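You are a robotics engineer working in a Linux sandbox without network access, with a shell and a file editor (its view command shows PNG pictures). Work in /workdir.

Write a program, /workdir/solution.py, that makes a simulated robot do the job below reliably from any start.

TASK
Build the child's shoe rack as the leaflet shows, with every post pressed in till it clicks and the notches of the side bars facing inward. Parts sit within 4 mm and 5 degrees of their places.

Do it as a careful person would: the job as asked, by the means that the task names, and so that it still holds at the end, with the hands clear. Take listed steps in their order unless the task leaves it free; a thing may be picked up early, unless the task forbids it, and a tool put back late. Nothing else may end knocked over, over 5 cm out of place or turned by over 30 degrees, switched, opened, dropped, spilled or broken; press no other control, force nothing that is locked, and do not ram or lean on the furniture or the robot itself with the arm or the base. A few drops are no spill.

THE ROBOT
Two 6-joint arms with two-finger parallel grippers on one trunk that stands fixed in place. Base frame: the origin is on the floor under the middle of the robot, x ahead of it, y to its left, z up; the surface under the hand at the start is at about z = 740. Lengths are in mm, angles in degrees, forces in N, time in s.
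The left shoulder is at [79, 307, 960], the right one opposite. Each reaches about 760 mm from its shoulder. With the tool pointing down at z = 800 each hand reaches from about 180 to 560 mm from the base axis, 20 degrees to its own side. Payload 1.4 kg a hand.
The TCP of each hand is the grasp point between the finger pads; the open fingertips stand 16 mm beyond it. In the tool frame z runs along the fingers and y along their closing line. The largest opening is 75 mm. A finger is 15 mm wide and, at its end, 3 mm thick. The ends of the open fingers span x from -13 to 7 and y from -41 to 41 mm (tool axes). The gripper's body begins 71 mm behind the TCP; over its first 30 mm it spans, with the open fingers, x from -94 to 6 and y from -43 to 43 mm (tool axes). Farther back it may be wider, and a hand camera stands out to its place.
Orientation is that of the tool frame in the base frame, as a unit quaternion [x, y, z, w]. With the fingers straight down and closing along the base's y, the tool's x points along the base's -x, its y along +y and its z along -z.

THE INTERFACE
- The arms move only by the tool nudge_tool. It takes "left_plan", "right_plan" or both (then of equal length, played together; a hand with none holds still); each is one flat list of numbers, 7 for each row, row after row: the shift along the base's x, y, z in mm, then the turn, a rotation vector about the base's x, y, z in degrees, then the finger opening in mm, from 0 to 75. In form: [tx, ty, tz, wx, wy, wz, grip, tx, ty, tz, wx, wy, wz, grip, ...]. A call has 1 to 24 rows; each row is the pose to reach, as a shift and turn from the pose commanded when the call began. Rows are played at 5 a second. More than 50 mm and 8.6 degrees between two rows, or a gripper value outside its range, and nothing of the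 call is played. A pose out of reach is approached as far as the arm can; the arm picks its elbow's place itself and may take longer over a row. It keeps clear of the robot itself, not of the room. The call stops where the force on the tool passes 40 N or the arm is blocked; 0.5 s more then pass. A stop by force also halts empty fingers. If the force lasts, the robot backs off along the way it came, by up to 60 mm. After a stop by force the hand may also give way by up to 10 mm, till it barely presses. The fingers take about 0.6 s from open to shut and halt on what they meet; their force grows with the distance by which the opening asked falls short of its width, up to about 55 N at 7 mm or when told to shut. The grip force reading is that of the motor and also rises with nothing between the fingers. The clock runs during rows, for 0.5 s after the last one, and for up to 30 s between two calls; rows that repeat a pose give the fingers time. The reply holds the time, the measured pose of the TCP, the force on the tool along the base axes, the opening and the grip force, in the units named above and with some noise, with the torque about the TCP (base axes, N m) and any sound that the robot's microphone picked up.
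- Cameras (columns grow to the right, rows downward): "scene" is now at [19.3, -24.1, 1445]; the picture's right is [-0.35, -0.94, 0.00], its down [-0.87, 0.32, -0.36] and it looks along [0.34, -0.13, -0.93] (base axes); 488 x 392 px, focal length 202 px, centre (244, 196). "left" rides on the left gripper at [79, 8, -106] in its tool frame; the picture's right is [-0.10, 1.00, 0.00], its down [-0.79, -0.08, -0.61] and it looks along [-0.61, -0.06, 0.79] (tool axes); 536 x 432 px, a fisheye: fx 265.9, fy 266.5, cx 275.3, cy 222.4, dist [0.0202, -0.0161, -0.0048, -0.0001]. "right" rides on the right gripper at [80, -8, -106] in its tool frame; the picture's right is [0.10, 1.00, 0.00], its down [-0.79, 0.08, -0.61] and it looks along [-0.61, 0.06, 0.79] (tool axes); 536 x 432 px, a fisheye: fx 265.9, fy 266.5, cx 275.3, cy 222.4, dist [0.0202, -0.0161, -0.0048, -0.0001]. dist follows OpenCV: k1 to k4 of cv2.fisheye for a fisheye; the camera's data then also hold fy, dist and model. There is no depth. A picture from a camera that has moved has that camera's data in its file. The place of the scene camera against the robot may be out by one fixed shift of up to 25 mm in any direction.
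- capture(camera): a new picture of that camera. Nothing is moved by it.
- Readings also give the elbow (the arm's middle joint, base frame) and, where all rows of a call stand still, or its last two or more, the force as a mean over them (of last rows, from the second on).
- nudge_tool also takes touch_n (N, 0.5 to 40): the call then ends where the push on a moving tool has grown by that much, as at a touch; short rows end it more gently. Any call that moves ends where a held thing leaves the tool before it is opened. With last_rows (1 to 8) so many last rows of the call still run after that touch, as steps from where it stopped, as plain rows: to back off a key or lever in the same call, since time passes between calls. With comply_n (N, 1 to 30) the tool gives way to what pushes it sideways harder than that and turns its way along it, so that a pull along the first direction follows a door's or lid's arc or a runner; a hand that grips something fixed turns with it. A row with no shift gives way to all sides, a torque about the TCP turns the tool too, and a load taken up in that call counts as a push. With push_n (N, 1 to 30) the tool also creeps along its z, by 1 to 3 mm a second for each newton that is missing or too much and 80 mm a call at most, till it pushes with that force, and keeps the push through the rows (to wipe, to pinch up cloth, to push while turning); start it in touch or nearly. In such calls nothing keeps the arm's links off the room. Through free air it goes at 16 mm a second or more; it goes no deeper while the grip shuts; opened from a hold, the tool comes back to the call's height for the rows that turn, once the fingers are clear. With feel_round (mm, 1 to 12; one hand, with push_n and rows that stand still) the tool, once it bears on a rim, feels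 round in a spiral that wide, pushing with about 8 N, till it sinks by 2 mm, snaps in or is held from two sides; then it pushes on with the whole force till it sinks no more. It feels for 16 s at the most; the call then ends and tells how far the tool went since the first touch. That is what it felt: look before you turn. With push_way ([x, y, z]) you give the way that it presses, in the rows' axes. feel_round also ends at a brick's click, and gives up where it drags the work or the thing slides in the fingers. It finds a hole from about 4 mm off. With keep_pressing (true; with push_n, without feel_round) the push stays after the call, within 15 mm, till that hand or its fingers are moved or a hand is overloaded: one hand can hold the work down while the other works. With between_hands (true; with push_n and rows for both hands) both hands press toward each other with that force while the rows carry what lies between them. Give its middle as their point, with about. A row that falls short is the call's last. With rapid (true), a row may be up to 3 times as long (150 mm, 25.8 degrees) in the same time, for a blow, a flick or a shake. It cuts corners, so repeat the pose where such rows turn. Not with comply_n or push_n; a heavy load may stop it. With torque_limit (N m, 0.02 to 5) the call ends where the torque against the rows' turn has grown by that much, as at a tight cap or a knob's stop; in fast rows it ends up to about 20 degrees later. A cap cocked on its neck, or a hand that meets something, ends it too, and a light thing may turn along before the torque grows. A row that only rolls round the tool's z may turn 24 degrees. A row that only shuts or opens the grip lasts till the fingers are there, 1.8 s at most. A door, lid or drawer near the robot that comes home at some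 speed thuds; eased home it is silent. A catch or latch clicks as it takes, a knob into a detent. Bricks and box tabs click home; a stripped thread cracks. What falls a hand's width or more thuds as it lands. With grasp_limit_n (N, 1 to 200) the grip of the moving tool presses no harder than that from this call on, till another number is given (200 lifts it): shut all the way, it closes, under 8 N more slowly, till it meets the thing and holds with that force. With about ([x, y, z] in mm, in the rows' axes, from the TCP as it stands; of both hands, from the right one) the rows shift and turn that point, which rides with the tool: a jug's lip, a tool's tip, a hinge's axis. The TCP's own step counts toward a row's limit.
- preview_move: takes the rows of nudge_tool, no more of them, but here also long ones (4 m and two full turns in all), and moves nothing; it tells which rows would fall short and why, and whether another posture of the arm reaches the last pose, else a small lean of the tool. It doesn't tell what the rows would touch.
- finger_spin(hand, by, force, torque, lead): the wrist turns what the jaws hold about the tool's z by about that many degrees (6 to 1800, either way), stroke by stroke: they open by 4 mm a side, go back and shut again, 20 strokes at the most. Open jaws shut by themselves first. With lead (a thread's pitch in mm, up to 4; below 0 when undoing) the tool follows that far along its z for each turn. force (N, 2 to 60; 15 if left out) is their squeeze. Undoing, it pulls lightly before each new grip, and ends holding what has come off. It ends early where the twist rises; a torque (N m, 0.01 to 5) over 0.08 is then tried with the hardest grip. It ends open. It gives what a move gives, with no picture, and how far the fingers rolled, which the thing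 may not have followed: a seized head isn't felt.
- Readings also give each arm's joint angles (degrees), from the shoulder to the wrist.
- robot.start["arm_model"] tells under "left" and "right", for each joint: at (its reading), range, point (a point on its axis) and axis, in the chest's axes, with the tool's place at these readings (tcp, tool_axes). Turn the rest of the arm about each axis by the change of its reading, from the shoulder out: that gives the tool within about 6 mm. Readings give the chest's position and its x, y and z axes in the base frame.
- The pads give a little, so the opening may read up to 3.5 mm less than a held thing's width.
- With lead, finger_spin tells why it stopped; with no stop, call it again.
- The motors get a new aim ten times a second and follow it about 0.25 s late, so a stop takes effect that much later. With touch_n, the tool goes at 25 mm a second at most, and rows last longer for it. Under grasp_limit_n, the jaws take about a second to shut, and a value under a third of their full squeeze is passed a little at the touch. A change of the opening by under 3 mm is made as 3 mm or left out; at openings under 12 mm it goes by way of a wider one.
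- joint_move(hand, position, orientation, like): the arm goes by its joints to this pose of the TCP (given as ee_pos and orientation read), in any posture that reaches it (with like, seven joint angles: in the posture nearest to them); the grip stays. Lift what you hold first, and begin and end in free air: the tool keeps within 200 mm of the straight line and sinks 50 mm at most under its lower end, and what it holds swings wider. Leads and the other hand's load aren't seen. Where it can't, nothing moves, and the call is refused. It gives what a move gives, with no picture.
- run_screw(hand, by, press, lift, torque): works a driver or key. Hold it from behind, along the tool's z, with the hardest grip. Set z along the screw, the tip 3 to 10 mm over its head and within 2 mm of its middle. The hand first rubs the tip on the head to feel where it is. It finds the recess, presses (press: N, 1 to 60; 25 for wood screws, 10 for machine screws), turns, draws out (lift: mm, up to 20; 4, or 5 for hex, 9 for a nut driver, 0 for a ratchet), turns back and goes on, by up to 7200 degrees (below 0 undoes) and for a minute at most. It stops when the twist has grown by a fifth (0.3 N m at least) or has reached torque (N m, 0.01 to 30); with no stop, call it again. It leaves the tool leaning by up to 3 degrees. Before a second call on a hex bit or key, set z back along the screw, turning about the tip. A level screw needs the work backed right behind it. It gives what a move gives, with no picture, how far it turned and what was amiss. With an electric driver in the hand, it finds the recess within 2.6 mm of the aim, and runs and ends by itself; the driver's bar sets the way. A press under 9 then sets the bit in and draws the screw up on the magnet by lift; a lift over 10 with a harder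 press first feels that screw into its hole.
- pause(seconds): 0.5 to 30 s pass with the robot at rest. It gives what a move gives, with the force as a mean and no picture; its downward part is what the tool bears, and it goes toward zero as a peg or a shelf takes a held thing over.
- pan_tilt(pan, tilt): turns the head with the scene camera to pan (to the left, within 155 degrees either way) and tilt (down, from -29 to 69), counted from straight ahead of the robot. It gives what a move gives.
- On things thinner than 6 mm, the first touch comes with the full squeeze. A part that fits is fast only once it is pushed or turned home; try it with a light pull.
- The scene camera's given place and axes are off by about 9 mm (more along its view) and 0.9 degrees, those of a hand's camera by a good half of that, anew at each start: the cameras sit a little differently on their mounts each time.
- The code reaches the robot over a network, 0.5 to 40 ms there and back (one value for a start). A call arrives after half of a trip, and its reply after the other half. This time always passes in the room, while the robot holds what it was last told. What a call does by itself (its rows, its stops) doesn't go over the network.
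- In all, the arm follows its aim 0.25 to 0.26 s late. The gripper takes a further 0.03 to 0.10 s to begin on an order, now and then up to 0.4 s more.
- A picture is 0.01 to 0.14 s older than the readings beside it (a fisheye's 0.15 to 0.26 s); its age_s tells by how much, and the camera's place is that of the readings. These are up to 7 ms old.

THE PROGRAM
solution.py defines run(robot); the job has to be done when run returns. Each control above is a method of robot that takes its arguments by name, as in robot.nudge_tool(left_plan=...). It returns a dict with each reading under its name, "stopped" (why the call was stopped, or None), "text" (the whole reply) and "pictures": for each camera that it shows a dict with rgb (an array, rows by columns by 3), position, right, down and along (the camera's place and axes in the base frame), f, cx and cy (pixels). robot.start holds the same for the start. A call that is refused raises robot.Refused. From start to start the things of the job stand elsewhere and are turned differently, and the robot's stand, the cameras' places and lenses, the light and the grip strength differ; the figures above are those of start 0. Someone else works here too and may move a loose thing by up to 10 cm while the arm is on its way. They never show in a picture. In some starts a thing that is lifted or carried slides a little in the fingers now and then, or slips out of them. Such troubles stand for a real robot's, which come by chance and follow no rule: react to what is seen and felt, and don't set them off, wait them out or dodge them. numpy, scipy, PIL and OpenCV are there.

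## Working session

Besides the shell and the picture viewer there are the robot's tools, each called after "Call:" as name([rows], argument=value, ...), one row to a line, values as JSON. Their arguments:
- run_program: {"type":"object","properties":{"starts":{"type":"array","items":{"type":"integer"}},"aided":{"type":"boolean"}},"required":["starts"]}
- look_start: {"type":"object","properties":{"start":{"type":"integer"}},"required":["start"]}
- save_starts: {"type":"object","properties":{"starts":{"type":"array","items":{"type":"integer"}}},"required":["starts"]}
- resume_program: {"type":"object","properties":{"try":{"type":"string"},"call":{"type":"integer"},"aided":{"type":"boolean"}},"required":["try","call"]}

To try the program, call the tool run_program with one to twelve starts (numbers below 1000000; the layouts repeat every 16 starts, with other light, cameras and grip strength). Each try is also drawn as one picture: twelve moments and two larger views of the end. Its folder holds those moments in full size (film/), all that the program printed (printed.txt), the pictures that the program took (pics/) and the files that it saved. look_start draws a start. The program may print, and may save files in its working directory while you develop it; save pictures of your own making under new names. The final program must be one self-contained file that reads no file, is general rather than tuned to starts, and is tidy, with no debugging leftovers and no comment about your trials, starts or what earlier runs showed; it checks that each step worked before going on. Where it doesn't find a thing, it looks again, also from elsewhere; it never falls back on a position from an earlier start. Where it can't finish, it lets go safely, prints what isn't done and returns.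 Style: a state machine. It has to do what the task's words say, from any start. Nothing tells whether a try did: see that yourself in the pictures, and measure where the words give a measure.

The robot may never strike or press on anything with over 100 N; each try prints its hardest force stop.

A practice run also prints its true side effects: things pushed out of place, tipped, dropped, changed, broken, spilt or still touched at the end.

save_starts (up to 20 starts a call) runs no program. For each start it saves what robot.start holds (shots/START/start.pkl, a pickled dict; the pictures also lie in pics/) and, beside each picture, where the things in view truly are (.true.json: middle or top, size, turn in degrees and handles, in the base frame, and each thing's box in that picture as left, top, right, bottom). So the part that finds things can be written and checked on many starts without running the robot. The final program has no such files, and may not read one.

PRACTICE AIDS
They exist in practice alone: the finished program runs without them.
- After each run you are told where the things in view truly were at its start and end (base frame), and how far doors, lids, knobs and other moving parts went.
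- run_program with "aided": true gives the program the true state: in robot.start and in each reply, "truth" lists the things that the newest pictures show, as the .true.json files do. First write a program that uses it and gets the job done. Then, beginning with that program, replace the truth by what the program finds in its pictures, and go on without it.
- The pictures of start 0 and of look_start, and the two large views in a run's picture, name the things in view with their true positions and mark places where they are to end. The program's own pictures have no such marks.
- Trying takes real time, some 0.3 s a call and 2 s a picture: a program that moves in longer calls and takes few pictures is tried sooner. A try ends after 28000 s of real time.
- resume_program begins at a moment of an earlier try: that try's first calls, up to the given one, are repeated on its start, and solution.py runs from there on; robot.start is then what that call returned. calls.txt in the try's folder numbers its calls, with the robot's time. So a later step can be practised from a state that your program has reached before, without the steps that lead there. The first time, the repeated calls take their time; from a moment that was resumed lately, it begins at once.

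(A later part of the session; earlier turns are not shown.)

View /workdir/runs/032_start200/film.png

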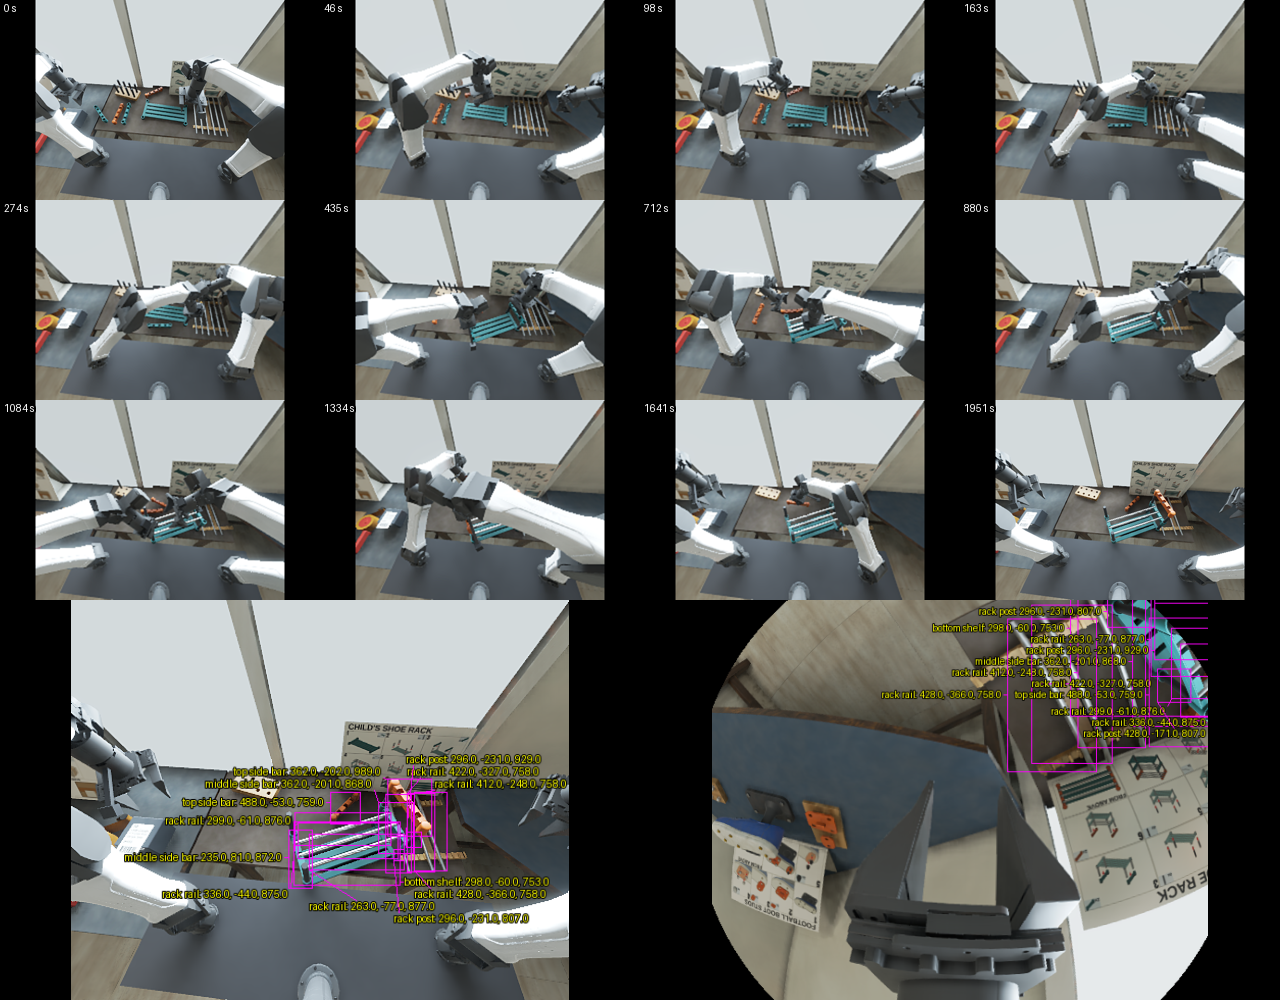

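```bash
cd /workdir && sed -n 216,240p runs/032_start200/trace.txt | cut -c1-330; ls runs/032_start200/snaps | grep -i "state2[01]"; grep -n "^21[0-9] \|^20[7-9] " runs/032_start200/calls.txt | cut -c1-200
```

```text
#205 check_bar: right middle bar 
    look #206 left 0.2s known 21 mi12:96/158 sh0:93/69 ra2:84/25 po6:78/62 po4:71/62 ra20:105/88 ra19:109/86 ra18:103/83 ra17:105/42 | shelf [-6.3  3.6  0.1]; middle bar [-5.1  3.7 -0.1]
       seat misfit [ 0.2 -0.1  0.7  0.2  0.  -0.6] unsure z 0.86
#207 choose: right middle bar 
#207 pick: left middle bar ('left', 42.5, array([565.7, 132.4, 762.3]), array([ 0.3, -0.4, -0.9]))
      #209 t=353 left 18 rows [570.4 131.1 821.2] F [ 0.7 -0.4  2.3] w 37.7 stops so far: 1
    look #210 left 0.3s known 21 sh0:94/190 to14:92/124 ra2:74/19 mi12:92/12 po3:86/79 ra16:36/37 ra15:82/37 po4:71/34 po6:75/66 ra20:90/30 po7:81/18 | shelf [-5.3  3.   0.1]; top bar [-6.2  3.5  0.2]
      #212 t=357 left 8 rows [570.4 130.4 763.7] F [1.5 0.3 2.1] w 37.7 stops so far: 1
      #213 t=358 left 2 rows [570.4 130.4 763. ] F [2.3 1.7 6.9] w 17.4 stops so far: 1
      #214 t=360 left 7 rows [569.1 131.3 817.7] F [ 0.7 -0.4 -3.5] w 17.4 stops so far: 1
#214 carry: left middle bar 
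#214 set_down: left middle bar ('left', 11.5, array([284.5,  61.8, 761.2]), array([ 0. , -0.5, -0.9]))
      #216 t=364 left 18 rows [290.   43.  825.1] F [ 0.3 -1.2  1.7] w 17.4 stops so far: 1
    look #217 left 0.3s known 21 sh0:2/163 to14:40/42 mi12:15/46 po4:11/66 ra20:34/29 ra15:40/16 | shelf [106.7  65.    0.1]; top bar [-5.6  4.8  4.8]
      #219 t=368 left 9 rows [293.6  35.9 784.5] F [-2.2  0.2  4.7] w 17.4 stops so far: 2, the hardest at 40 N | stopped in row 9 (left hand): the force on the tool passed its limit at 40 N (the readings are from after the stop); the commanded pose is now the measured one
  TROUBLE stopped in row 9 (left hand): the force on the tool passed its limit at 40 N (the readings are from after the stop); the commanded pose is now the measured one
#219 recover: left middle bar 
#219 choose: left middle bar 
#219 review: left middle bar 
      #221 t=371 right 12 rows [ 339.5 -103.9  994.3] F [-3.9 -3.3 -1.6] w 74.4 stops so far: 2, the hardest at 40 N
    look #222 right 0.6s known 21 sh0:96/317 mi12:100/73 to14:94/85 ra2:64/33 mi11:100/47 po1:93/43 po4:37/24 ra20:39/70 ra19:45/56 ra18:57/40 po5:64/84 | shelf [-7.   4.8 -0. ]; top bar [-5.8  3.6  1.2]
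#223 choose: left middle bar 
#223 carry: left middle bar 
#223 set_down: left middle bar ('left', 5.9, array([393.4, 134.6, 765.6]), array([ 0.1, -0.5, -0.9]))
      #225 t=377 left 14 rows [393.9 133.  820.1] F [0.9 0.6 1.7] w 17.4 stops so far: 2, the hardest at 40 N
state201_secure.pkl
state205_check_bar.pkl
state205_choose.pkl
state207_choose.pkl
state207_pick.pkl
state214_carry.pkl
state214_set_down.pkl
state219_choose.pkl
state219_recover.pkl
state219_review.pkl
207:207 337.3 s capture
208:208 349.3 s preview_move
209:209 353.4 s nudge_tool
210:210 354.4 s pause
211:211 354.4 s capture
212:212 356.9 s nudge_tool
213:213 358.1 s nudge_tool
214:214 360.0 s nudge_tool
215:215 360.3 s preview_move
216:216 364.4 s nudge_tool
217:217 365.5 s pause
218:218 365.5 s capture
219:219 368.1 s nudge_tool
```

```bash
cd /workdir && cat src/g_plan.py
```

```text
# ---------------------------------------------------------------- choosing grasps, relays and viewpoints

Grasp = collections.namedtuple("Grasp", "pose opening cost firm")
Move = collections.namedtuple("Move", "cost action hand part place tool opening partner", defaults=[None])
HOVER = 55.0
SPINS = np.array([turn("z", angle) for angle in range(0, 360, 15)])


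def pinch(point, azimuth, tilt, depth):
    """A hand that has the point on the middle line of its pads, this far beyond the TCP."""
    return tool(point, azimuth, tilt) @ at(6 - 0.4 * depth, 0, -depth)


def rod_grasps(opening, rows):
    return [Grasp(flip @ pinch([0, 0, along], 0, tilt, depth), opening, cost, True)
            for along, tilt, depth, cost in rows for flip in (np.eye(4), turn("y", 180))]


def bar_grasps(opening, rows):
    return [Grasp(turn("z", side) @ at(0, 0, 21) @ turn("y", roll) @ pinch([0, along, 0], 90, tilt, depth),
                  opening, cost, not roll)
            for along, tilt, roll, depth, cost in rows for side in (0, 180)]


BAR_GRASPS = bar_grasps(38, [
    (0, 0, 0, 4, 0.1), (0, 15, 0, 4, 0), (0, 30, 0, 4, 0.3), (0, 45, 0, 4, 1), (0, -15, 0, 4, 0.6),
    (-21, 0, 0, 4, 0.8), (-21, 30, 0, 4, 0.8), (21, 0, 0, 4, 0.8), (-46, 15, 0, 4, 2), (-46, 45, 0, 4, 3.5),
    *[(along, tilt, 0, 8, 1.2) for along in (-21, 0, 21) for tilt in (-20, -10, 0)], (33, -8, 0, 8, 2), (33, 8, 0, 8, 2),
    *[(0, tilt, side * roll, 9, roll / 6) for tilt in (0, 20) for roll in (15, 26, 37) for side in (-1, 1)]])
BAR_GRASPS += bar_grasps(27, [(along, tilt, 0, 10, 3.5) for along in (-21, 0, 21) for tilt in (-15, 10)])
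BAR_GRASPS += bar_grasps(44, [(along, tilt, roll, 10, 2) for roll in (-90, 90) for along, tilt in
                              ((-48, 45), (-48, 25), (-48, 0), (-21, 35), (0, 50), (21, 35), (21, -15), (48, -20))])
GRASPS = {
    POST: rod_grasps(36, [(42, 30, 0, 0), (42, 43, 0, 0.5), (42, 15, 0, 0.8), (42, 0, 0, 2), (42, -18, 0, 2.8),
                          (33, 62, 9, 3), (33, 90, 9, 5), (-33, 90, 9, 5), (33, -55, 9, 4)]),
    RAIL: rod_grasps(30, [(0, 90, 6, 0), (0, 70, 6, 0.5), (0, 110, 6, 0.5), (45, 90, 6, 1), (45, 70, 6, 1.3),
                          (-45, 90, 6, 1), (0, 90, 10.5, 1.5), (45, 80, 10.5, 2.5), (-45, 90, 10.5, 2.5)]),
    MIDDLE_BAR: BAR_GRASPS, TOP_BAR: BAR_GRASPS}


def moved_with(kind, old, new, T):
    """Pose T, moved as a part has moved from old to new; a rod's turn about itself or end for end doesn't count."""
    if kind.round:
        a, b = old[:3, 2], new[:3, 2]
        new = pose(aligned(a, np.sign(a @ b) * b)[:3, :3] @ old[:3, :3], new[:3, 3])
    return new @ inv(old) @ T


def way_in(purpose, T):
    """The direction in which a hand comes to its pose."""
    if purpose == "meet":
        return T[..., :3, 2]
    across = T[..., :3, 1] * (purpose == "pick")
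    return unit(across * across[..., 2:] - UP)


class Planner:
    """Rates hand poses by reach and clearance, and finds the cheapest chain of grasps that brings a part to its seat."""

    HAND_OVER = {POST: 3.0, RAIL: 3.0, MIDDLE_BAR: 8.0, TOP_BAR: 8.0}
    SET_DOWN, CHEAP, SQUEEZE = 4.0, 4.5, 8.0

    def __init__(self, belief, room, sight, start):
        self.belief, self.room, self.sight = belief, room, sight
        self.random, self.shunned, self.whim = np.random.default_rng(2), [], 0.0
        self.fields = {hand: View(hand, start["pictures"][hand]) for hand in HANDS}
        for hand, field in self.fields.items():
            field.cover_hand(MOUNTS[hand], WIDE)
            field.open = cv2.erode(field.open, np.ones((21, 21)))

    def shun(self, move, cost):
        """Hand poses like those of a move that has failed cost more from now on."""
        self.shunned += [(m.hand, m.tool, cost) for m in (move, move.partner) if m]

    def rate(self, hand, T, opening, purpose, part):
        """The cost of each pose in an array: infinite if the hand can't come to it."""
        kin = self.belief.kin[hand]
        q = kin.inverse(np.array([shifted(T, -d * way_in(purpose, T)) for d in (0, 0.4 * HOVER, HOVER + 10)]))
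        margin = kin.margin(q).min(0)
        cost = np.where(margin > 5, (np.maximum(22 - margin, 0) / 9) ** 2, np.inf)
        if purpose != "meet":
            cost[T[:, 2, 2] > -0.25] = np.inf
        i = np.flatnonzero(np.isfinite(cost))
        if len(i):
            gaps = self.room.clearance(hand, q[:, i], opening, ignore=[part], alone=True)
            gap = np.minimum(gaps.min(0), gaps[-1] - 6)
            cost[i] += np.where(gap > -self.SQUEEZE, (np.maximum(12 - gap, 0) / 6) ** 2 + (gap < 0) * (15 - 3 * gap), np.inf)
            cost[i] += (np.maximum(22 - gaps[-1], 0) / 9) ** 2
            lever = kin.jacobian(q[0, i], T[i, :3, 3])[:, 2]
            give = np.sum(lever ** 2 / Arm.STIFFNESS, 1)
            cost[i] += (give / 5.5) ** 3 * (1 if purpose == "press" else 0.3) + 0.3 * (q[0, i, 5] / 1.5) ** 2
            if purpose == "press":
                leeway = self.room.leeway(hand, q[0, i] - 24 * lever / Arm.STIFFNESS, opening)
                cost[i] += np.interp(leeway, [-60, -10, 0, 12], [30, 12, 3, 0])
            if part.kind.round:
                cost[i] += (1 if purpose == "meet" else 12) * T[i, 2, 1] ** 2
        for _, failed, penalty in (entry for entry in self.shunned if entry[0] == hand):
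            cost += penalty * np.exp(-np.sum(((T - failed)[:, :3] / [0.5, 0.5, 0.5, 50]) ** 2, (1, 2)))
        return cost + self.whim * self.random.random(len(cost))

    def options(self, hand, part, grasps, places, purpose, used=True):
        """For each place of a part and each grasp: the cost and pose of the hand, a rod being turned as suits best."""
        spins = SPINS if part.kind.round else SPINS[:1]
        T = np.array(places)[:, None, None] @ spins @ np.array([g.pose for g in grasps])[:, None]
        cost, openings = np.full(T.shape[:3], np.inf), np.array([g.opening for g in grasps])
        for opening in set(openings):
            some = (openings == opening) & used
            cost[:, some] = self.rate(hand, T[:, some].reshape(-1, 4, 4), opening, purpose, part).reshape(cost[:, some].shape)
        return cost.min(2), np.take_along_axis(T, cost.argmin(2)[:, :, None, None, None], 2)[:, :, 0]

    def stations(self, kind):
        """Poses in the air at which a part may go from hand to hand."""
        level = aligned(kind.axis, np.array([0, 1.0, 0])) @ at(*-kind.shape.ball[:3])
        if kind.round:
            return [at(x, 0, z) @ turn("z", yaw + end) @ level
                    for x, z in ((300, 1080), (380, 1060), (350, 1150)) for yaw in (0, -25, 25) for end in (0, 180)]
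        random = np.random.default_rng(round(10 * self.whim))
        draws = random.uniform([290, -50, 1060, 0, -1, 0], [420, 50, 1170, 360, 1, 360], (400, 6))
        return [at(x, y, z) @ turn("z", yaw) @ turn("x", np.arcsin(rise) / DEG) @ turn("y", roll) @ level
                for x, y, z, yaw, rise, roll in draws]

    def spots(self, part):
        """Poses for a bar on the table, with free room round them; rods would roll away."""
        if part.kind.round:
            return []
        low, high = self.room.low + 20, self.room.high - 20
        steps = np.arange(2500)[:, None] * [0.81917, 0.67104, 0.5497] + self.whim
        places = np.r_[low, 0] + steps % 1 * np.r_[high - low, 360]
        places = np.array([at(x, y, TABLE) @ turn("z", angle) @ part.kind.rests[0] for x, y, angle in places])
        balls = moved_balls(places, part.kind.balls)
        inside = np.all((balls[..., :2] > low) & (balls[..., :2] < high), (1, 2))
        return places[inside][self.room.distance(balls[inside] + [0, 0, 14, 0], [part]).min(1) > 13][:300]

    @staticmethod
    def apart(kind, grasps):
        """For each two grasps: nothing if both hands fit on the part at once, else infinity."""
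        hands = np.array([moved_balls(g.pose, hand_balls(g.opening + 10)[0]) for g in grasps])
        if kind.round:
            hands[..., 0], hands[..., 1] = norm(hands[..., :2]), 0
        return np.array([np.where(ball_gaps(hands, balls) > 14, 0, np.inf) for balls in hands])

    def relays(self, part, grasps, value, wanted, spots, stations):
        """Lowers the value of each grasp where a spot on the table, or the other hand at a station, helps.

        Returns the first moves of these ways, and the cost of going on from each spot.
        Without stations, only the handy grasps and the wanted ones are followed up.
        """
        moves, onward, price = {}, np.zeros(0), np.array([g.cost for g in grasps])
        apart = self.apart(part.kind, grasps) if len(stations) else None
        used = {hand: wanted[hand] | (price < 1) | bool(len(stations)) for hand in HANDS}
        air, table = ({hand: self.options(hand, part, grasps, places, purpose, used[hand]) for hand in HANDS if len(places)}
                      for places, purpose in ((stations, "meet"), (spots, "pick")))
        for _, hand in itertools.product(range(3), HANDS):
            other = OTHER[hand]
            if table:
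                onward = np.min([(table[h][0] + price + value[h]).min(1) for h in HANDS], 0)
                total = table[hand][0] + onward[:, None] + self.SET_DOWN
                for g in np.flatnonzero(total.min(0) < value[hand]):
                    s = total[:, g].argmin()
                    value[hand][g] = total[s, g]
                    moves[hand, g] = Move(total[s, g], "set_down", hand, part, spots[s], table[hand][1][s, g], grasps[g].opening)
            for g in range(len(grasps)) if air else ():
                total = air[hand][0][:, g, None] + apart[g] + air[other][0] + price + value[other] + self.HAND_OVER[part.kind]
                s, k = np.unravel_index(total.argmin(), total.shape)
                if total[s, k] < value[hand][g]:
                    T, value[hand][g] = air[hand][1][s, g], total[s, k]
                    place = T @ inv(grasps[g].pose)
                    partner = Move(0, "meet", other, part, place, air[other][1][s, k], grasps[k].opening + 10)
                    moves[hand, g] = Move(total[s, k], "hand_over", hand, part, place, T, grasps[g].opening + 10, partner)
        return moves, onward

    def helps(self, part):
        """Ever more help for a part, each with the cost above which it is worth weighing: spots, and stations."""
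        spots = self.spots(part)
        if len(spots):
            yield self.CHEAP, spots, ()
        yield 12 if len(spots) else self.CHEAP, spots, self.stations(part.kind)

    def seatings(self, part, grasps, seat):
        """For each hand and grasp, the cost of bringing the part home; and the moves that do it."""
        place, value, moves = self.belief.shelf.pose @ seat.pose, {}, {}
        places = [place, place @ turn("y", 180)][:1 + part.kind.round]
        for hand in HANDS:
            cost, T = self.options(hand, part, grasps, places, "press" if part.kind is POST else "fit")
            value[hand] = cost.min(0) + [0 if g.firm else np.inf for g in grasps]
            for g, end in enumerate(cost.argmin(0)):
                moves[hand, g] = Move(value[hand][g], "fit", hand, part, place, T[end, g], grasps[g].opening)
        return value, moves

    def pick(self, parts, seats, surcharges=None):
        """Shares the parts out among the seats: pairs of a seat and the move that takes up its part, the cheapest first."""
        grasps = GRASPS[parts[0].kind]
        price = np.array([g.cost for g in grasps])
        picks = {hand: [self.options(hand, part, grasps, [part.pose], "pick") for part in parts] for hand in HANDS}
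        costs = np.array([[cost[0] + price for cost, _ in picks[hand]] for hand in HANDS])
        costs += 0 if surcharges is None else surcharges[:, None]
        wanted = dict(zip(HANDS, np.isfinite(costs).any(1)))
        values = [self.seatings(parts[0], grasps, seat)[0] for seat in seats]

        def share_out():
            totals = np.array([[costs[h] + value[hand] for h, hand in enumerate(HANDS)] for value in values])
            for s, p in zip(*linear_sum_assignment(totals.min((1, 3)).clip(max=100))):
                h, g = np.unravel_index(totals[s, :, p].argmin(), totals[s, :, p].shape)
                T = picks[HANDS[h]][p][1][0, g]
                yield seats[s], Move(totals[s, h, p, g], "pick", HANDS[h], parts[p], parts[p].pose, T, grasps[g].opening)
        plans = list(share_out())
        for worth, *places in self.helps(parts[0]):
            if max(move.cost for _, move in plans) > worth:
                for value in values:
                    self.relays(parts[0], grasps, value, wanted, *places)
                plans = list(share_out())
        return sorted(plans, key=lambda plan: plan[1].cost)

    def carry(self, part, seat):
        """The best next move for a held part."""
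        grasps = [self.present_grasp(part)] + GRASPS[part.kind]
        value, moves = self.seatings(part, grasps, seat)
        wanted = {hand: np.arange(len(grasps)) < (hand == part.hand) for hand in HANDS}
        for worth, *places in self.helps(part):
            if value[part.hand][0] > worth:
                moves.update(self.relays(part, grasps, value, wanted, *places)[0])
        return moves[part.hand, 0]

    @staticmethod
    def present_grasp(part):
        return Grasp(inv(part.pose), 46 if part.kind in BARS else GRASPS[part.kind][0].opening, np.inf, True)

    def holds(self, part, purpose):
        """Each grasp of a part where it is, for each hand, with the move that takes it."""
        grasps = GRASPS[part.kind]
        for hand in HANDS:
            cost, T = self.options(hand, part, grasps, [part.pose], purpose)
            for g, grasp in enumerate(grasps):
                yield grasp, Move(cost[0, g] + grasp.cost, purpose, hand, part, part.pose, T[0, g], grasp.opening)

    def easiest(self, part, purpose):
        return min((move for _, move in self.holds(part, purpose)), key=lambda move: move.cost)

    def standing_aside(self, posts, bars):
        """For each loose post, a surcharge unless it is among those that most keep a hand from one of the bars."""
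        gaps = np.full(len(posts), 20.0)
        for bar in bars:
            with self.room.foreseen((), (POST,)):
                move = self.easiest(bar, "pick")
            if self.easiest(bar, "pick").cost > move.cost + 3:
                q = self.belief.kin[move.hand].inverse(np.array([shifted(move.tool, rise * UP) for rise in (0, 25, HOVER)]))
                body = self.room.body(move.hand, q, move.opening).reshape(-1, 4)
                gaps = np.minimum(gaps, [ball_gaps(moved_balls(post.pose, POST.balls), body) for post in posts])
        return np.minimum((gaps - gaps.min()) / 2, 10)

    def stow(self, bar, seat, future):
        """The next move toward standing a bar where it is easy to bring to its seat in the future.

        By then the table will have more room, so no grasp counts as a dead end.
        """
        grasps, moves = GRASPS[bar.kind], [Move(np.inf, "set_down", bar.hand, bar, None, None, 0)]
        with self.room.foreseen(future[0], ()):
            spots = self.spots(bar)
        with self.room.foreseen(*future):
            value = {hand: cost.clip(max=12) for hand, cost in self.seatings(bar, grasps, seat)[0].items()}
            onward = self.relays(bar, grasps, value, dict.fromkeys(HANDS, False), spots, ())[1]
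        if bar.hand:
            holds = [(self.present_grasp(bar), moves[0]._replace(cost=0))]
        else:
            holds = sorted(self.holds(bar, "pick"), key=lambda hold: hold[1].cost)[:12]
        for grasp, move in holds if len(spots) else ():
            cost, T = self.options(move.hand, bar, [grasp], spots, "pick")
            total = move.cost + self.SET_DOWN + cost[:, 0] + onward
            s = total.argmin()
            move = move._replace(place=spots[s], tool=T[s, 0], opening=grasp.opening) if bar.hand else move
            moves.append(move._replace(cost=total[s]))
        return min(moves, key=lambda move: move.cost)

    def lookout(self, hand, points, distance, across=None, unlike=(), avoid=None, part=None):
        """A pose from which the hand's camera has the points in plain view, if possible along a given line.

        It keeps off grazing views, which glare; and near the points, the outline of a given part is to stand out.
        """
        belief, kin, count, centre = self.belief, self.belief.kin[hand], 4000, points.mean(0)
        draws = self.random.uniform([-150, -15, -0.7, -0.8, 0.75], [150, 65, 0.7, 0.2, 1.5], (count, 5))
        azimuth, tilt, right, down, far = draws.T
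        T = np.tile(np.eye(4), (count, 1, 1))
        T[:, :3, :3] = Rotation.from_euler("ZY", np.c_[azimuth, 180 - tilt], degrees=True).as_matrix()
        seen_at = apply(MOUNTS[hand], unit(np.c_[right, down, np.ones(count)]) * distance * far[:, None])
        T[:, :3, 3] = centre - (T[:, :3, :3] @ seen_at[..., None])[..., 0]
        T[0] = belief.tool(hand)
        q, cameras = kin.inverse(T), T @ MOUNTS[hand]
        P, rays = apply(np.linalg.inv(cameras), points), centre - cameras[:, :3, 3]
        shown = self.fields[hand].shows(P)
        score = -1.5 * np.abs(np.log(norm(rays) / distance)) + 0.8 * unit(P)[..., 2].min(1)
        score += 2 * np.abs(unit(rays) @ across) if across is not None else -unit(rays)[:, 2]
        score -= (np.maximum(unit(rays)[:, 2] + 0.35, 0) / 0.22) ** 2
        score -= sum(1.5 * np.exp(-norm(cameras[:, :3, 3] - eye) / 90) for eye in unlike)
        score -= 0.15 * np.nan_to_num(norm(q - belief.angles(hand))) + 1e3 * (kin.margin(q) < 10)
        score -= np.nan_to_num(np.maximum(q[:, 4] / DEG - 125, 0) / 20) ** 2
        order = np.argsort(-score - 4 * shown.mean(1))[:500]
        order = order[score[order] > -100]
        if len(order) and avoid is not None:
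            order = order[ball_gaps(self.room.body(hand, q[order], WIDE), avoid) > 55]
        order = order[self.room.clearance(hand, q[order], WIDE) > 25][:30] if len(order) else order
        for i in order:
            surroundings = self.sight.surroundings(hand, [part], cameras[i])
            shown[i] &= self.sight.unhidden(P[i] * 0.95, P[i] * 0.95, None, *surroundings)
            if part:
                X = belief.where(part)
                outline = self.sight.outline(self.fields[hand], part.kind, inv(cameras[i]) @ X, surroundings)[0]
                outline = outline[norm(apply(X, outline)[:, None] - points).min(1) < 40]
                ends = part.kind.round * np.sum(np.abs(outline[:, 2]) >= part.kind.length / 2)
                score[i] += 3 * np.tanh(len(outline) / 25) + 2 * np.tanh(ends / 3)
        return T[order[np.argmax(score[order] + 4 * shown[order].mean(1))]] if len(order) else None
```

```bash
cd /workdir && cat dev/common.py | head -60; cat > dev/t130.py <<'E'
from common import *
job=load_obj('/workdir/runs/032_start200/snaps/state214_set_down.pkl',None)
b=job.belief; room=job.room; m=job.move; hand=m.hand; kin=b.kin[hand]
T=shifted(m.tool,HOVER*UP); q=kin.inverse(T); load=b.held(hand); w=job.arms[hand].width
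print('window',room.window,'tight',room.clearance(hand,np.array([b.angles(hand),q]),w,load))
vias=room.route(hand,q,w); P=[b.angles(hand),*vias,q]; print(len(vias))
for a,c in zip(P,P[1:]):
    for qq in np.linspace(a,c,12):
        balls=room.body(hand,qq,w,load)
        d={f'{t.kind.name[:4]}{i}':(t.kind.solid.distance(apply(inv(t.pose),balls[:,:3]))-balls[:,3]) for i,t in enumerate(b.things) if t.pose is not None and not t.hand}
        k=min(d,key=lambda k:d[k].min())
        print(kin.forward(qq)[:3,3].round(),'%.1f'%room.clearance(hand,qq,w,load),k,'%.1f'%d[k].min(),'ball',d[k].argmin(),'of',len(balls))
for i,t in enumerate(b.things): print(i,t.kind.name,t.built,None if t.pose is None else b.where(t)[:3,3].round())
E
python dev/t130.py
```

```text
import sys,pickle,subprocess,importlib,time,json,os
sys.path[:0]=['/workdir','/workdir/dev']
subprocess.run([sys.executable,'/workdir/build.py','/workdir/dev/lib.py','/workdir/dev/snap.py'],check=True)
from lib import *
import lib
from mont import mont
np.set_printoptions(precision=2,suppress=True,linewidth=200)
def overlay(sight,view,things=None,s=2,fits=None):
    b=sight.belief; img=cv2.resize((255*(view.rgb/255)**.8)[:,:,::-1].astype(np.uint8),None,fx=s,fy=s,interpolation=cv2.INTER_CUBIC)
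    for t in things or b.known():
        X=inv(b.camera(view.name))@b.where(t); P,o=sight.outline(view,t.kind,X,sight.surroundings(view.name,[t]))
        for u in (view.pixels(apply(X,P))+.5)*s-.5: cv2.circle(img,tuple(np.round(u*16).astype(int)),14,(255,0,255),-1,cv2.LINE_AA,4)
        if t.kind in BARS:
            u=(view.pixels(apply(X,[[0,0,34],[22,0,34]]))*s).astype(int); cv2.line(img,tuple(u[0]),tuple(u[1]),(0,255,255),2)
        if fits and fits.get(t):
            u=(view.pixels(apply(X,P.mean(0) if len(P) else np.zeros(3)))*s).astype(int); cv2.putText(img,'%d'%(100*fits[t].share),tuple(u),0,.5,(0,255,0),1)
    return img
NAMES={'bottom shelf':SHELF,'rack post':POST,'rack rail':RAIL,'middle side bar':MIDDLE_BAR,'top side bar':TOP_BAR}
def errors(b,truth):
    out=[]
    for tr in truth:
        k=NAMES.get(tr['name']); c=[t for t in b.known() if t.kind is k]
        if k is None: continue
        if not c: out.append((tr['name'],None,None)); continue
        d=[apply(b.where(t),k.shape.ball[:3]*(k is not SHELF)+[0,0,13*(k is SHELF)])-tr['centre'] for t in c]; i=np.argmin(norm(np.array(d)))
        out.append((tr['name'],d[i],c[i]))
    return out
import glob
def folder(run):
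    r,_,s=str(run).partition('.'); return glob.glob(f'/workdir/runs/{int(r):03d}_start{s or "*"}')[0]
ST=pickle.load(open('/workdir/shots/0/start.pkl','rb')); FIELDS={}
def snap(run,n,kind='look'):
    f=glob.glob(f'{folder(run)}/snaps/{kind}{n:03d}*.pkl') if kind=='look' else glob.glob(f'{folder(run)}/snaps/state{n:03d}_{kind}.pkl')
    job=load_obj(f[0])
    if not FIELDS: FIELDS.update(Planner(job.belief,job.room,job.sight,ST).fields)
    job.planner.fields=FIELDS
    job.folder=os.path.dirname(os.path.dirname(f[0])); return job
def picture(folder,n):
    looks=sorted(glob.glob(f'{folder}/snaps/look*.pkl')); pics=sorted((f for f in glob.glob(f'{folder}/pics/*.png') if 'scene' not in f and '/000_' not in f),key=lambda f:int(os.path.basename(f).split('_')[0]))
    f=pics[len(pics)-len(looks)+looks.index(f'{folder}/snaps/look{n:03d}.pkl')]; p=json.load(open(f[:-4]+'.json')); p['rgb']=cv2.imread(f)[:,:,::-1]; return f[:-4].split('_')[-1],p
import re
def events(f):
    return sorted(glob.glob(f+'/snaps/look*.pkl')+glob.glob(f+'/snaps/state*.pkl'),key=lambda x:(int(re.findall(r'\d{3,}',os.path.basename(x))[0]),os.path.getmtime(x)))
def number(a): return int(re.findall(r'\d{3,}',os.path.basename(a))[0])
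def truth_of(f,n): return pickle.load(open(f'{f}/snaps/truth{n:03d}.pkl','rb'))
def true_shelves(f):
    """look number -> true shelf pose, refined by the built parts"""
    seats=[s for st in leaflet() for s in st if s.kind is not RAIL and s.pose[2,3]<120]; groups={}; key=None; keys={}
    for a in sorted(glob.glob(f+'/snaps/truth*.pkl'),key=number):
        t=pickle.load(open(a,'rb')); s=next((x for x in t if x['name']=='bottom shelf'),None)
        if s: key=(s['centre'][0],s['centre'][1],s['yaw'])
        keys[number(a)]=key
        if key: groups.setdefault(key,set()).update((x['name'],*x['centre']) for x in t if x['tilt'] in(0,180) and x['name'] in('rack post','middle side bar'))
    out={}
    for key,items in groups.items():
        S=at(key[0],key[1],740)@turn('z',key[2]+(180 if np.sin(key[2]*DEG)<0 else 0)); A=[np.zeros(2)]; B=[np.zeros(2)]
        for name,*c in items:
            p=apply(inv(S),c)
            for s in seats:
                if NAMES[name] is s.kind and norm(p[:2]-s.pose[:2,3])<3 and abs(p[2]-(67 if s.kind is POST else 128))<1: A.append(s.pose[:2,3]); B.append(p[:2])
window 637.8096110248648 tight [-45.81  40.07]
1
[566. 136. 812.] -45.8 post3 12.8 ball 67 of 91
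[561. 135. 818.] -39.5 post3 14.1 ball 67 of 91
[556. 134. 824.] -33.1 post3 16.6 ball 67 of 91
[551. 134. 830.] -26.6 post3 17.0 ball 0 of 91
[546. 133. 835.] -19.9 post3 11.8 ball 0 of 91
[540. 133. 841.] -13.2 post3 6.6 ball 0 of 91
[535. 132. 846.] -6.4 post3 1.3 ball 0 of 91
[529. 132. 851.] -4.0 post3 -4.0 ball 0 of 91
[523. 132. 856.] -9.1 post3 -9.1 ball 0 of 91
[517. 132. 861.] -13.7 post3 -13.7 ball 0 of 91
[511. 132. 866.] -16.8 post3 -16.8 ball 0 of 91
[505. 132. 871.] -16.4 post3 -16.4 ball 1 of 91
[505. 132. 871.] -16.4 post3 -16.4 ball 1 of 91
[488. 118. 866.] -8.6 post3 -8.6 ball 1 of 91
[470. 106. 862.] 10.7 post3 10.7 ball 0 of 91
[451.  96. 857.] 30.5 post3 30.5 ball 0 of 91
[432.  86. 852.] 35.4 post5 35.4 ball 76 of 91
[411.  78. 848.] 22.7 post5 22.7 ball 76 of 91
[391.  72. 843.] 12.7 post5 12.7 ball 76 of 91
[370.  67. 837.] 7.1 post5 7.1 ball 76 of 91
[349.  63. 832.] 7.7 post5 7.7 ball 76 of 91
[327.  61. 827.] 14.8 post5 14.8 ball 76 of 91
[306.  61. 822.] 26.3 post5 26.3 ball 76 of 91
[285.  62. 816.] 40.1 post5 40.1 ball 76 of 91
0 shelf False [404.   4. 740.]
1 post block False [556. 335. 739.]
2 rail holder False [ 416. -319.  740.]
3 post True [487. 154. 807.]
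4 post True [ 465. -156.  807.]
5 post True [343. 164. 808.]
6 post True [ 321. -145.  807.]
7 post False [563. 256. 806.]
8 post False [575. 304. 806.]
9 post False [586. 353. 806.]
10 post False [597. 402. 806.]
11 middle bar False [362. 293. 740.]
12 middle bar True [ 393. -151.  848.]
13 top bar False [359. 356. 740.]
14 top bar False [580. 113. 790.]
15 rail False [ 414. -420.  758.]
16 rail False [ 415. -380.  758.]
17 rail False [ 415. -340.  758.]
18 rail False [ 416. -300.  758.]
19 rail False [ 417. -260.  758.]
20 rail False [ 417. -220.  758.]
```

```bash
cd /workdir && cat > dev/t131.py <<'E'
from common import *
R=collections.defaultdict(list)
for f in sorted(glob.glob('/workdir/runs/0[23]*_start*')):
    if int(os.path.basename(f)[:3])<26: continue
    s=sorted(glob.glob(f+'/snaps/state*_pick.pkl'))
    if not s: continue
    try: job=load_obj(s[0])
    except Exception as e: continue
    b=job.belief; pts=np.vstack([apply(t.pose,t.kind.shape.points) for t in b.known() if not t.hand])
    R[int(f.split('start')[1])%16].append((round(job.room.window),round(job.room.leaflet_end),round(pts[:,0].max()),round(job.room.walls(pts*[1,1,0]+[0,0,TABLE+50]).min())))
for k in sorted(R): print(k,R[k])
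E
python dev/t131.py; sed -n '/def back_of_table/,/def find_fingers/p' src/d_sight.py
```

```text
0 [(547, -165, 495, -2), (550, -163, 495, -2), (548, -161, 502, -6), (546, -160, 494, -4)]
1 [(601, 25, 569, 24), (603, 27, 566, 25), (602, 25, 569, 24)]
2 [(550, -25, 515, -25), (549, -24, 514, -25), (545, -23, 514, -23)]
3 [(695, -120, 635, 12), (694, -125, 701, -7), (700, -124, 704, -3), (699, -122, 703, -3)]
4 [(697, -74, 676, 17), (681, -69, 667, 3)]
5 [(540, -114, 530, -11), (543, -118, 528, -10), (542, -119, 529, -11), (542, -119, 529, -11), (542, -120, 531, -13)]
6 [(710, 24, 654, 23), (716, 26, 655, 27), (710, 26, 654, 21), (711, 26, 658, 23), (717, 21, 660, 25), (708, 22, 656, 21), (711, 29, 655, 23)]
7 [(600, -67, 560, 8), (604, -71, 610, -6), (600, -64, 612, -12), (601, -66, 560, 6)]
8 [(649, -9, 648, 1), (645, 78, 637, -36), (643, -20, 640, 3), (638, 87, 648, -36)]
9 [(641, -9, 608, 10), (645, -13, 610, 13), (636, -6, 601, 3)]
10 [(588, -113, 546, 7), (597, -115, 548, 15), (589, 36, 546, -3)]
11 [(700, -65, 670, 17), (700, -67, 672, 13), (703, -65, 675, 20)]
12 [(561, -29, 483, -16), (553, -22, 481, -15), (560, -27, 483, -17), (552, -25, 481, -18), (559, -31, 482, -19)]
13 [(691, -63, 662, 18), (690, -75, 663, 18), (690, -69, 659, 19)]
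14 [(652, -9, 586, 13), (644, -5, 631, 4), (652, -12, 633, 15), (643, -6, 630, 5)]
15 [(598, -14, 574, 15), (598, -16, 574, 15), (593, -14, 572, 9)]
    def back_of_table(self, view):
        """Where the window begins, and how far to the left the leaflet goes that leans against it."""
        def step(lines, places):
            profile = np.ma.median(lines, 0)
            rise = gaussian_filter1d(profile.filled(profile.min()), 2.0, order=1)
            return places[np.argmax(rise >= 0.6 * rise.max()) + 2]
        x, y = self.belief.shelf.pose[:2, 3]
        xs, ys = np.arange(x + 110, x + 340, 2.5), np.arange(y - 330, y + 600, 2.5)
        uv, P = self.from_above(view, 0, xs, ys)
        mask, back = np.ones_like(view.open), inv(self.belief.camera(view.name))
        for thing in self.belief.known():
            view.cover(mask, apply(back @ thing.pose, thing.kind.shape.points), 1)
        light = np.ma.masked_array(sample(view.signal("silver"), uv), ~view.shows(P, mask))
        window = step(light[:, ys > y + 150].T, xs)
        strip = light[(xs > window - LEAFLET_LEAN) & (xs < window - 15)]
        return np.array([window, step(strip[:, ys < y + 130][:, ::-1], ys[ys < y + 130][::-1])])

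    def find_fingers(self, hand, views):
```

```bash
cd /workdir && cat > dev/t132.py <<'E'
from common import *
R=collections.defaultdict(list); cover=View.cover
for f in sorted(glob.glob('/workdir/runs/0[23]*_start*')):
    if int(os.path.basename(f)[:3])<26: continue
    s=sorted(glob.glob(f+'/snaps/state*_choose.pkl'))
    if not s: continue
    try: job=load_obj(s[0])
    except Exception as e: continue
    P=sorted((p for p in glob.glob(f+'/pics/*scene.png')),key=lambda p:int(os.path.basename(p).split('_')[0]))[-1]
    p=json.load(open(P[:-4]+'.json')); p['rgb']=cv2.imread(P)[:,:,::-1]; v=View('scene',p); out=[]
    for g in (1,3,5):
        View.cover=lambda s,m,pts,grow: cover(s,m,pts,g)
        out.append('%d/%d'%tuple(job.sight.back_of_table(v)+[-8,8]))
    R[int(f.split('start')[1])%16].append(' '.join(out))
for k in sorted(R): print(k,' | '.join(R[k]))
E
python dev/t132.py
```

```text
0 547/-165 547/-165 547/-167 | 549/-162 549/-162 549/-162 | 548/-161 548/-161 548/-161 | 546/-159 546/-159 546/-159
1 600/24 600/24 600/24 | 602/26 602/26 602/26 | 601/24 601/24 601/24
2 549/-24 549/-24 549/-24 | 548/-24 548/-24 548/-24 | 545/-23 545/-23 545/-23
3 694/-119 694/-119 694/-119 | 694/-124 696/-124 696/-124 | 700/-124 700/-124 700/-124 | 699/-122 699/-122 701/-122
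4 696/-74 696/-74 696/-74 | 681/-69 681/-354 681/-69
5 539/-113 542/-113 542/-113 | 542/-117 542/-117 542/-117 | 541/-118 544/-118 544/-118 | 542/-118 542/-118 544/-118 | 542/-120 542/-120 542/-120
6 710/24 710/24 710/24 | 715/26 715/23 713/23 | 710/25 710/25 710/25 | 711/26 711/26 711/26 | 717/21 717/21 717/21 | 708/21 708/21 708/21 | 710/28 710/28 710/28
7 600/-66 600/-66 600/-66 | 603/-70 603/-70 603/-70 | 600/-64 600/-64 600/-64 | 601/-65 603/-65 601/-65
8 649/-8 649/51 651/31 | 645/78 645/65 645/38 | 643/-20 643/-20 643/-20 | 637/86 637/66 637/-285
9 641/-9 641/-9 643/-9 | 644/-13 644/-13 644/-13 | 635/-5 638/-5 638/-8
10 587/-112 587/-112 587/-112 | 596/-115 596/17 596/-115 | 589/35 589/-31 589/-84
11 700/-65 702/-65 702/-65 | 699/-67 699/-67 699/-67 | 702/-64 702/-64 702/-64
12 560/-29 563/-29 563/-29 | 552/-21 552/-21 552/-21 | 560/-27 562/-27 562/-27 | 551/-25 551/-25 551/-25 | 558/-30 563/-30 563/-30
13 691/-63 691/-63 691/-343 | 689/-74 692/-72 692/-72 | 689/-68 689/-71 689/-71
14 651/-8 651/-8 651/-8 | 643/-5 643/-5 643/-7 | 651/-11 651/-11 651/-11 | 643/-6 643/-6 643/-6
15 597/-14 597/-14 597/-14 | 598/-16 598/-16 598/-16 | 592/-13 592/-13 592/-13
```

```bash
cd /workdir && awk '/lay: lower middle rail/{p=1} p{print; n++} n>125{exit}' runs/032_start208/trace.txt | grep -v "choose\|carry\|recover\|vote" | sed 's/known.*|/|/' | cut -c1-150
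```

```text
#259 lay: lower middle rail ('right', 0.3, array([ 356.7, -118.6,  866. ]), array([-0., -0., -1.]))
      #261 t=397 right 24 rows [ 361.  -111.6  921.9] F [0.3 0.2 2. ] w 10.9 
      #262 t=397 right 1 rows [ 361.1 -111.7  921.8] F [-0.2 -0.5  1.6] w 10.9 
    look #263 right 0.2s | shelf [-0.9  1.2 -0.4]; rail [-0.1 -0.6 13.1]
       misfit [ -1.4  -5.6 -47.   -3.   -5.3 -59.9] unsure 3.79
      #265 t=401 right 8 rows [ 358.9 -110.6  905.3] F [-0.3 -0.2  1.5] w 10.9 
       hovered [ -0.7  -0.2 -25.7   0.6  -0.1 -26.4]
      #266 t=403 right 7 rows [ 359.5 -110.3  888.1] F [ 1.3  2.  10.5] w 10.9 
      #267 t=404 right 5 rows [ 360.6 -122.7  883.3] F [1.7 4.4 2.2] w 10.9 
      #268 t=406 right 5 rows [ 360.5 -119.6  881. ] F [-6.  -3.5  7.4] w 10.9 
       height 13.0
  TROUBLE the rail doesn't go in
      #269 t=408 right 6 rows [ 359.6 -121.1  926. ] F [ 0.5 -0.5 -3.1] w 10.9 
#269 review: lower middle rail 
      #271 t=411 left 15 rows [257.2  69.  945.4] F [ 2.7 -2.9  1.4] w 75.0 
    look #272 left 0.4s | shelf [-0.1  1.1 -0.4]; rail [ 0.5 -0.  13.3]
       misfit [  0.6   3.  -55.3  -0.6   3.  -60.1] unsure 4.10
#273 lay: lower middle rail ('right', 1.3, array([ 357.6, -119.2,  865.8]), array([-0., -0., -1.]))
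      #275 t=417 left 15 rows [ 302.5  472.6 1020. ] F [-2.6 -2.2 -2. ] w 75.0 
      #276 t=419 right 8 rows [ 360.  -110.7  922.6] F [-0.3 -1.   1.9] w 10.9 
    look #277 right 0.2s | shelf [-0.1  0.6 -0.4]; rail [ 1.3 -0.6 12.9]
       misfit [ -1.6  -7.2 -46.1   0.   -6.7 -62.6] unsure 5.03
      #279 t=422 right 8 rows [ 359.3 -111.3  905.7] F [-0.1 -0.3  1.7] w 10.9 
       hovered [ -0.2  -0.2 -26.2   0.1  -0.2 -26.7]
      #280 t=424 right 7 rows [ 360.6 -111.3  888. ] F [0.  0.6 9.6] w 10.9 
      #281 t=426 right 5 rows [ 360.8 -122.   883.8] F [1.7 4.7 2.3] w 10.9 
      #282 t=427 right 5 rows [ 359.6 -120.2  880.6] F [-3.6 -1.9 10.9] w 10.9 
       height 12.7
       height 12.7
  TROUBLE the rail doesn't go in
      #283 t=429 right 6 rows [ 357.7 -120.5  926. ] F [ 0.  -1.1 -3. ] w 10.9 
#283 review: lower middle rail 
      #285 t=433 left 15 rows [251.6  89.6 955.5] F [ 2.7 -3.4  2.4] w 75.0 
    look #286 left 0.3s | shelf [-0.5  1.1 -0.4]; rail [ 0.9 -0.2 10.8]
       misfit [  0.2   2.2 -52.8   2.1   2.2 -57.6] unsure 5.23
#287 lay: lower middle rail ('right', 2.1, array([ 358.6, -119.2,  868.2]), array([ 0.3,  0. , -1. ]))
      #289 t=438 left 15 rows [ 302.2  472.4 1018.7] F [-3.5 -2.9 -3.4] w 75.0 
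      #291 t=440 right 9 rows [ 361.5 -106.6  925.6] F [ 0.6 -0.2  1.4] w 10.9 
    look #292 right 0.2s | shelf [-0.4  0.9 -0.4]; rail [-2.3 -0.9 10.1]
       misfit [ -0.9 -10.6 -47.   -0.1 -10.2 -62.1] unsure 7.58
      #294 t=444 right 8 rows [ 361.2 -105.8  908.7] F [ 0.9 -0.2  1.6] w 10.9 
       hovered [ -0.1  -1.  -26.3  -0.3  -1.  -26.8]
      #295 t=446 right 7 rows [ 362.7 -104.   885.6] F [ 0.3 -0.7  3.2] w 10.9 
      #296 t=447 right 5 rows [ 364.  -107.7  884.2] F [ 2.3  5.6 -0.4] w 10.9 
      #297 t=449 right 5 rows [ 362.2 -113.   870.1] F [-0.5 -0.8  2. ] w 10.9 
       height -0.4
      #298 t=450 right 5 rows [ 362.6 -109.3  874.9] F [-2.4 -4.3  0.3] w 10.9 
#298 secure: lower middle rail 
      #299 t=451 right 2 rows [ 362.1 -110.   874.8] F [-2.2 -3.9 -0.4] w 29.8 
      #300 t=453 right 6 rows [ 347.4 -110.5  928.1] F [ 0.3  0.1 -3.4] w 29.8 
#300 pick: lower near rail ('right', 0.7, array([ 319.4, -517.7,  764.4]), array([-0., -0., -1.]))
      #302 t=459 right 24 rows [ 319.7 -520.1  821.1] F [ 0.1 -0.9  2. ] w 29.8 
      #303 t=460 right 1 rows [ 319.7 -520.1  821. ] F [ 0.5 -1.3  1.7] w 29.8 
    look #304 right 0.2s | shelf [-0.5  0.3 -0.4]; rail [-2.6  1.3  0.4]
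      #306 t=463 right 8 rows [ 318.5 -518.3  764.2] F [-0.4 -0.9  2.3] w 29.8 
      #307 t=464 right 2 rows [ 318.6 -518.7  764.2] F [-0.2 -1.1  3.6] w 10.9 
      #308 t=466 right 6 rows [ 320.2 -519.   821. ] F [-0.1 -0.5 -3.7] w 10.9 
#308 lay: lower near rail ('right', 0.3, array([ 316.7, -119.1,  879.3]), array([-0., -0., -1.]))
      #310 t=472 right 24 rows [ 318.7 -113.5  934.2] F [-0.5 -1.3  2.1] w 10.9 
      #311 t=473 right 2 rows [ 319.4 -112.9  933.8] F [ 0.4 -0.2  1. ] w 10.9 
    look #312 right 0.2s | shelf [-1.1  0.6 -0.4]; rail [ 0.6 -1.  -0.1]
       misfit [ -0.2  -4.2 -46.   -1.   -3.9 -60.2] unsure 3.73
      #314 t=476 right 8 rows [ 319.2 -110.3  918.4] F [ 0.1 -0.6  0.2] w 10.9 
       hovered [ -0.1  -0.5 -26.6  -0.7  -0.5 -26.5]
      #315 t=478 right 7 rows [ 319.9 -111.1  892.3] F [-0.8  0.   2.2] w 10.9 
      #316 t=480 right 5 rows [ 320.4 -121.4  892.1] F [ 2.4  3.6 -0.4] w 10.9 
      #317 t=481 right 5 rows [ 320.6 -119.2  881.5] F [-2.9 -3.9  1.4] w 10.9 
       height 0.8
      #318 t=483 right 5 rows [ 318.8 -117.7  883.6] F [-2.9 -3.8 -0.7] w 10.9 
#318 secure: lower near rail 
      #319 t=484 right 2 rows [ 318.7 -117.6  883.7] F [-2.3 -3.  -0.4] w 29.8 
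      #320 t=486 right 6 rows [ 319.2 -118.5  939.9] F [ 1.  -1.7 -3. ] w 29.8 
#320 check_rails: lower far rail 
      #322 t=490 right 20 rows [ 299.3 -470.9 1022. ] F [ 0.2 -0.3 -2.5] w 29.8 
      #324 t=494 left 17 rows [ 245.2   16.1 1045.5] F [ 0.9 -2.3  2.2] w 75.0 
    look #325 left 0.3s | shelf [-1.6  1.9 -0.4]; rail [-1.5  2.2 -0.2]
      #328 t=500 left 17 rows [ 301.4  471.1 1018.4] F [-3.8 -3.4 -3.4] w 75.0 
      #330 t=503 right 15 rows [ 281.9 -131.3 1002.8] F [1.4 2.1 1.8] w 75.0 
    look #331 right 0.3s | shelf [-0.6  0.8 -0.4]; rail [-0.5  1.2 -0.2]
      #334 t=509 left 17 rows [288.7  15.2 972.9] F [ 0.2 -3.   1.3] w 75.0 
    look #335 left 0.3s | shelf [-0.6  0.9 -0.4]; rail [-0.5  1.2 -0.2]
      #338 t=514 left 17 rows [ 300.8  471.6 1017.6] F [-3.3 -2.8 -3.1] w 75.0 
      #340 t=516 right 8 rows [ 265.6 -129.5  983.9] F [0.7 3.1 1.9] w 75.0 
    look #341 right 0.3s | shelf [-0.9  0.9 -0.4]; rail [-0.7  1.3 -0.2]
      #344 t=523 left 24 rows [373.  -58.6 975.5] F [-4.1  4.8 -3.1] w 75.0 
    look #345 left 0.3s | shelf [-2.   0.  -0.4]; rail [-1.8  0.1 -0.2]
      #348 t=527 right 8 rows [ 245.9 -130.6 1071.5] F [-2.6 -0.1 -4. ] w 75.0 
    look #349 right 0.3s | shelf [-0.8  0.9 -0.4]; rail [-0.6  1.  -0.2]
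    look #351 left 0.4s | shelf [-2.1  0.3 -0.4]; rail [-1.9  0.3 -0.2]
    look #352 right 0.3s | shelf [-0.8  0.9 -0.4]; rail [-0.7  1.  -0.2]
  TROUBLE the rail doesn't lie in its notches
#352 pick: lower middle rail ('right', 2.7, array([ 350.9, -163.1,  890.8]), array([ 0.3,  0. , -1. ]))
      #354 t=535 left 22 rows [ 301.4  473.8 1018.8] F [4.  2.2 2.6] w 75.0 
      #356 t=539 right 16 rows [ 340.5 -163.2  945.9] F [-0.1  1.1  2.6] w 30.3 
    look #357 right 0.2s | shelf [-0.9  0.9 -0.4]; rail [35.   1.6 10.9]
```

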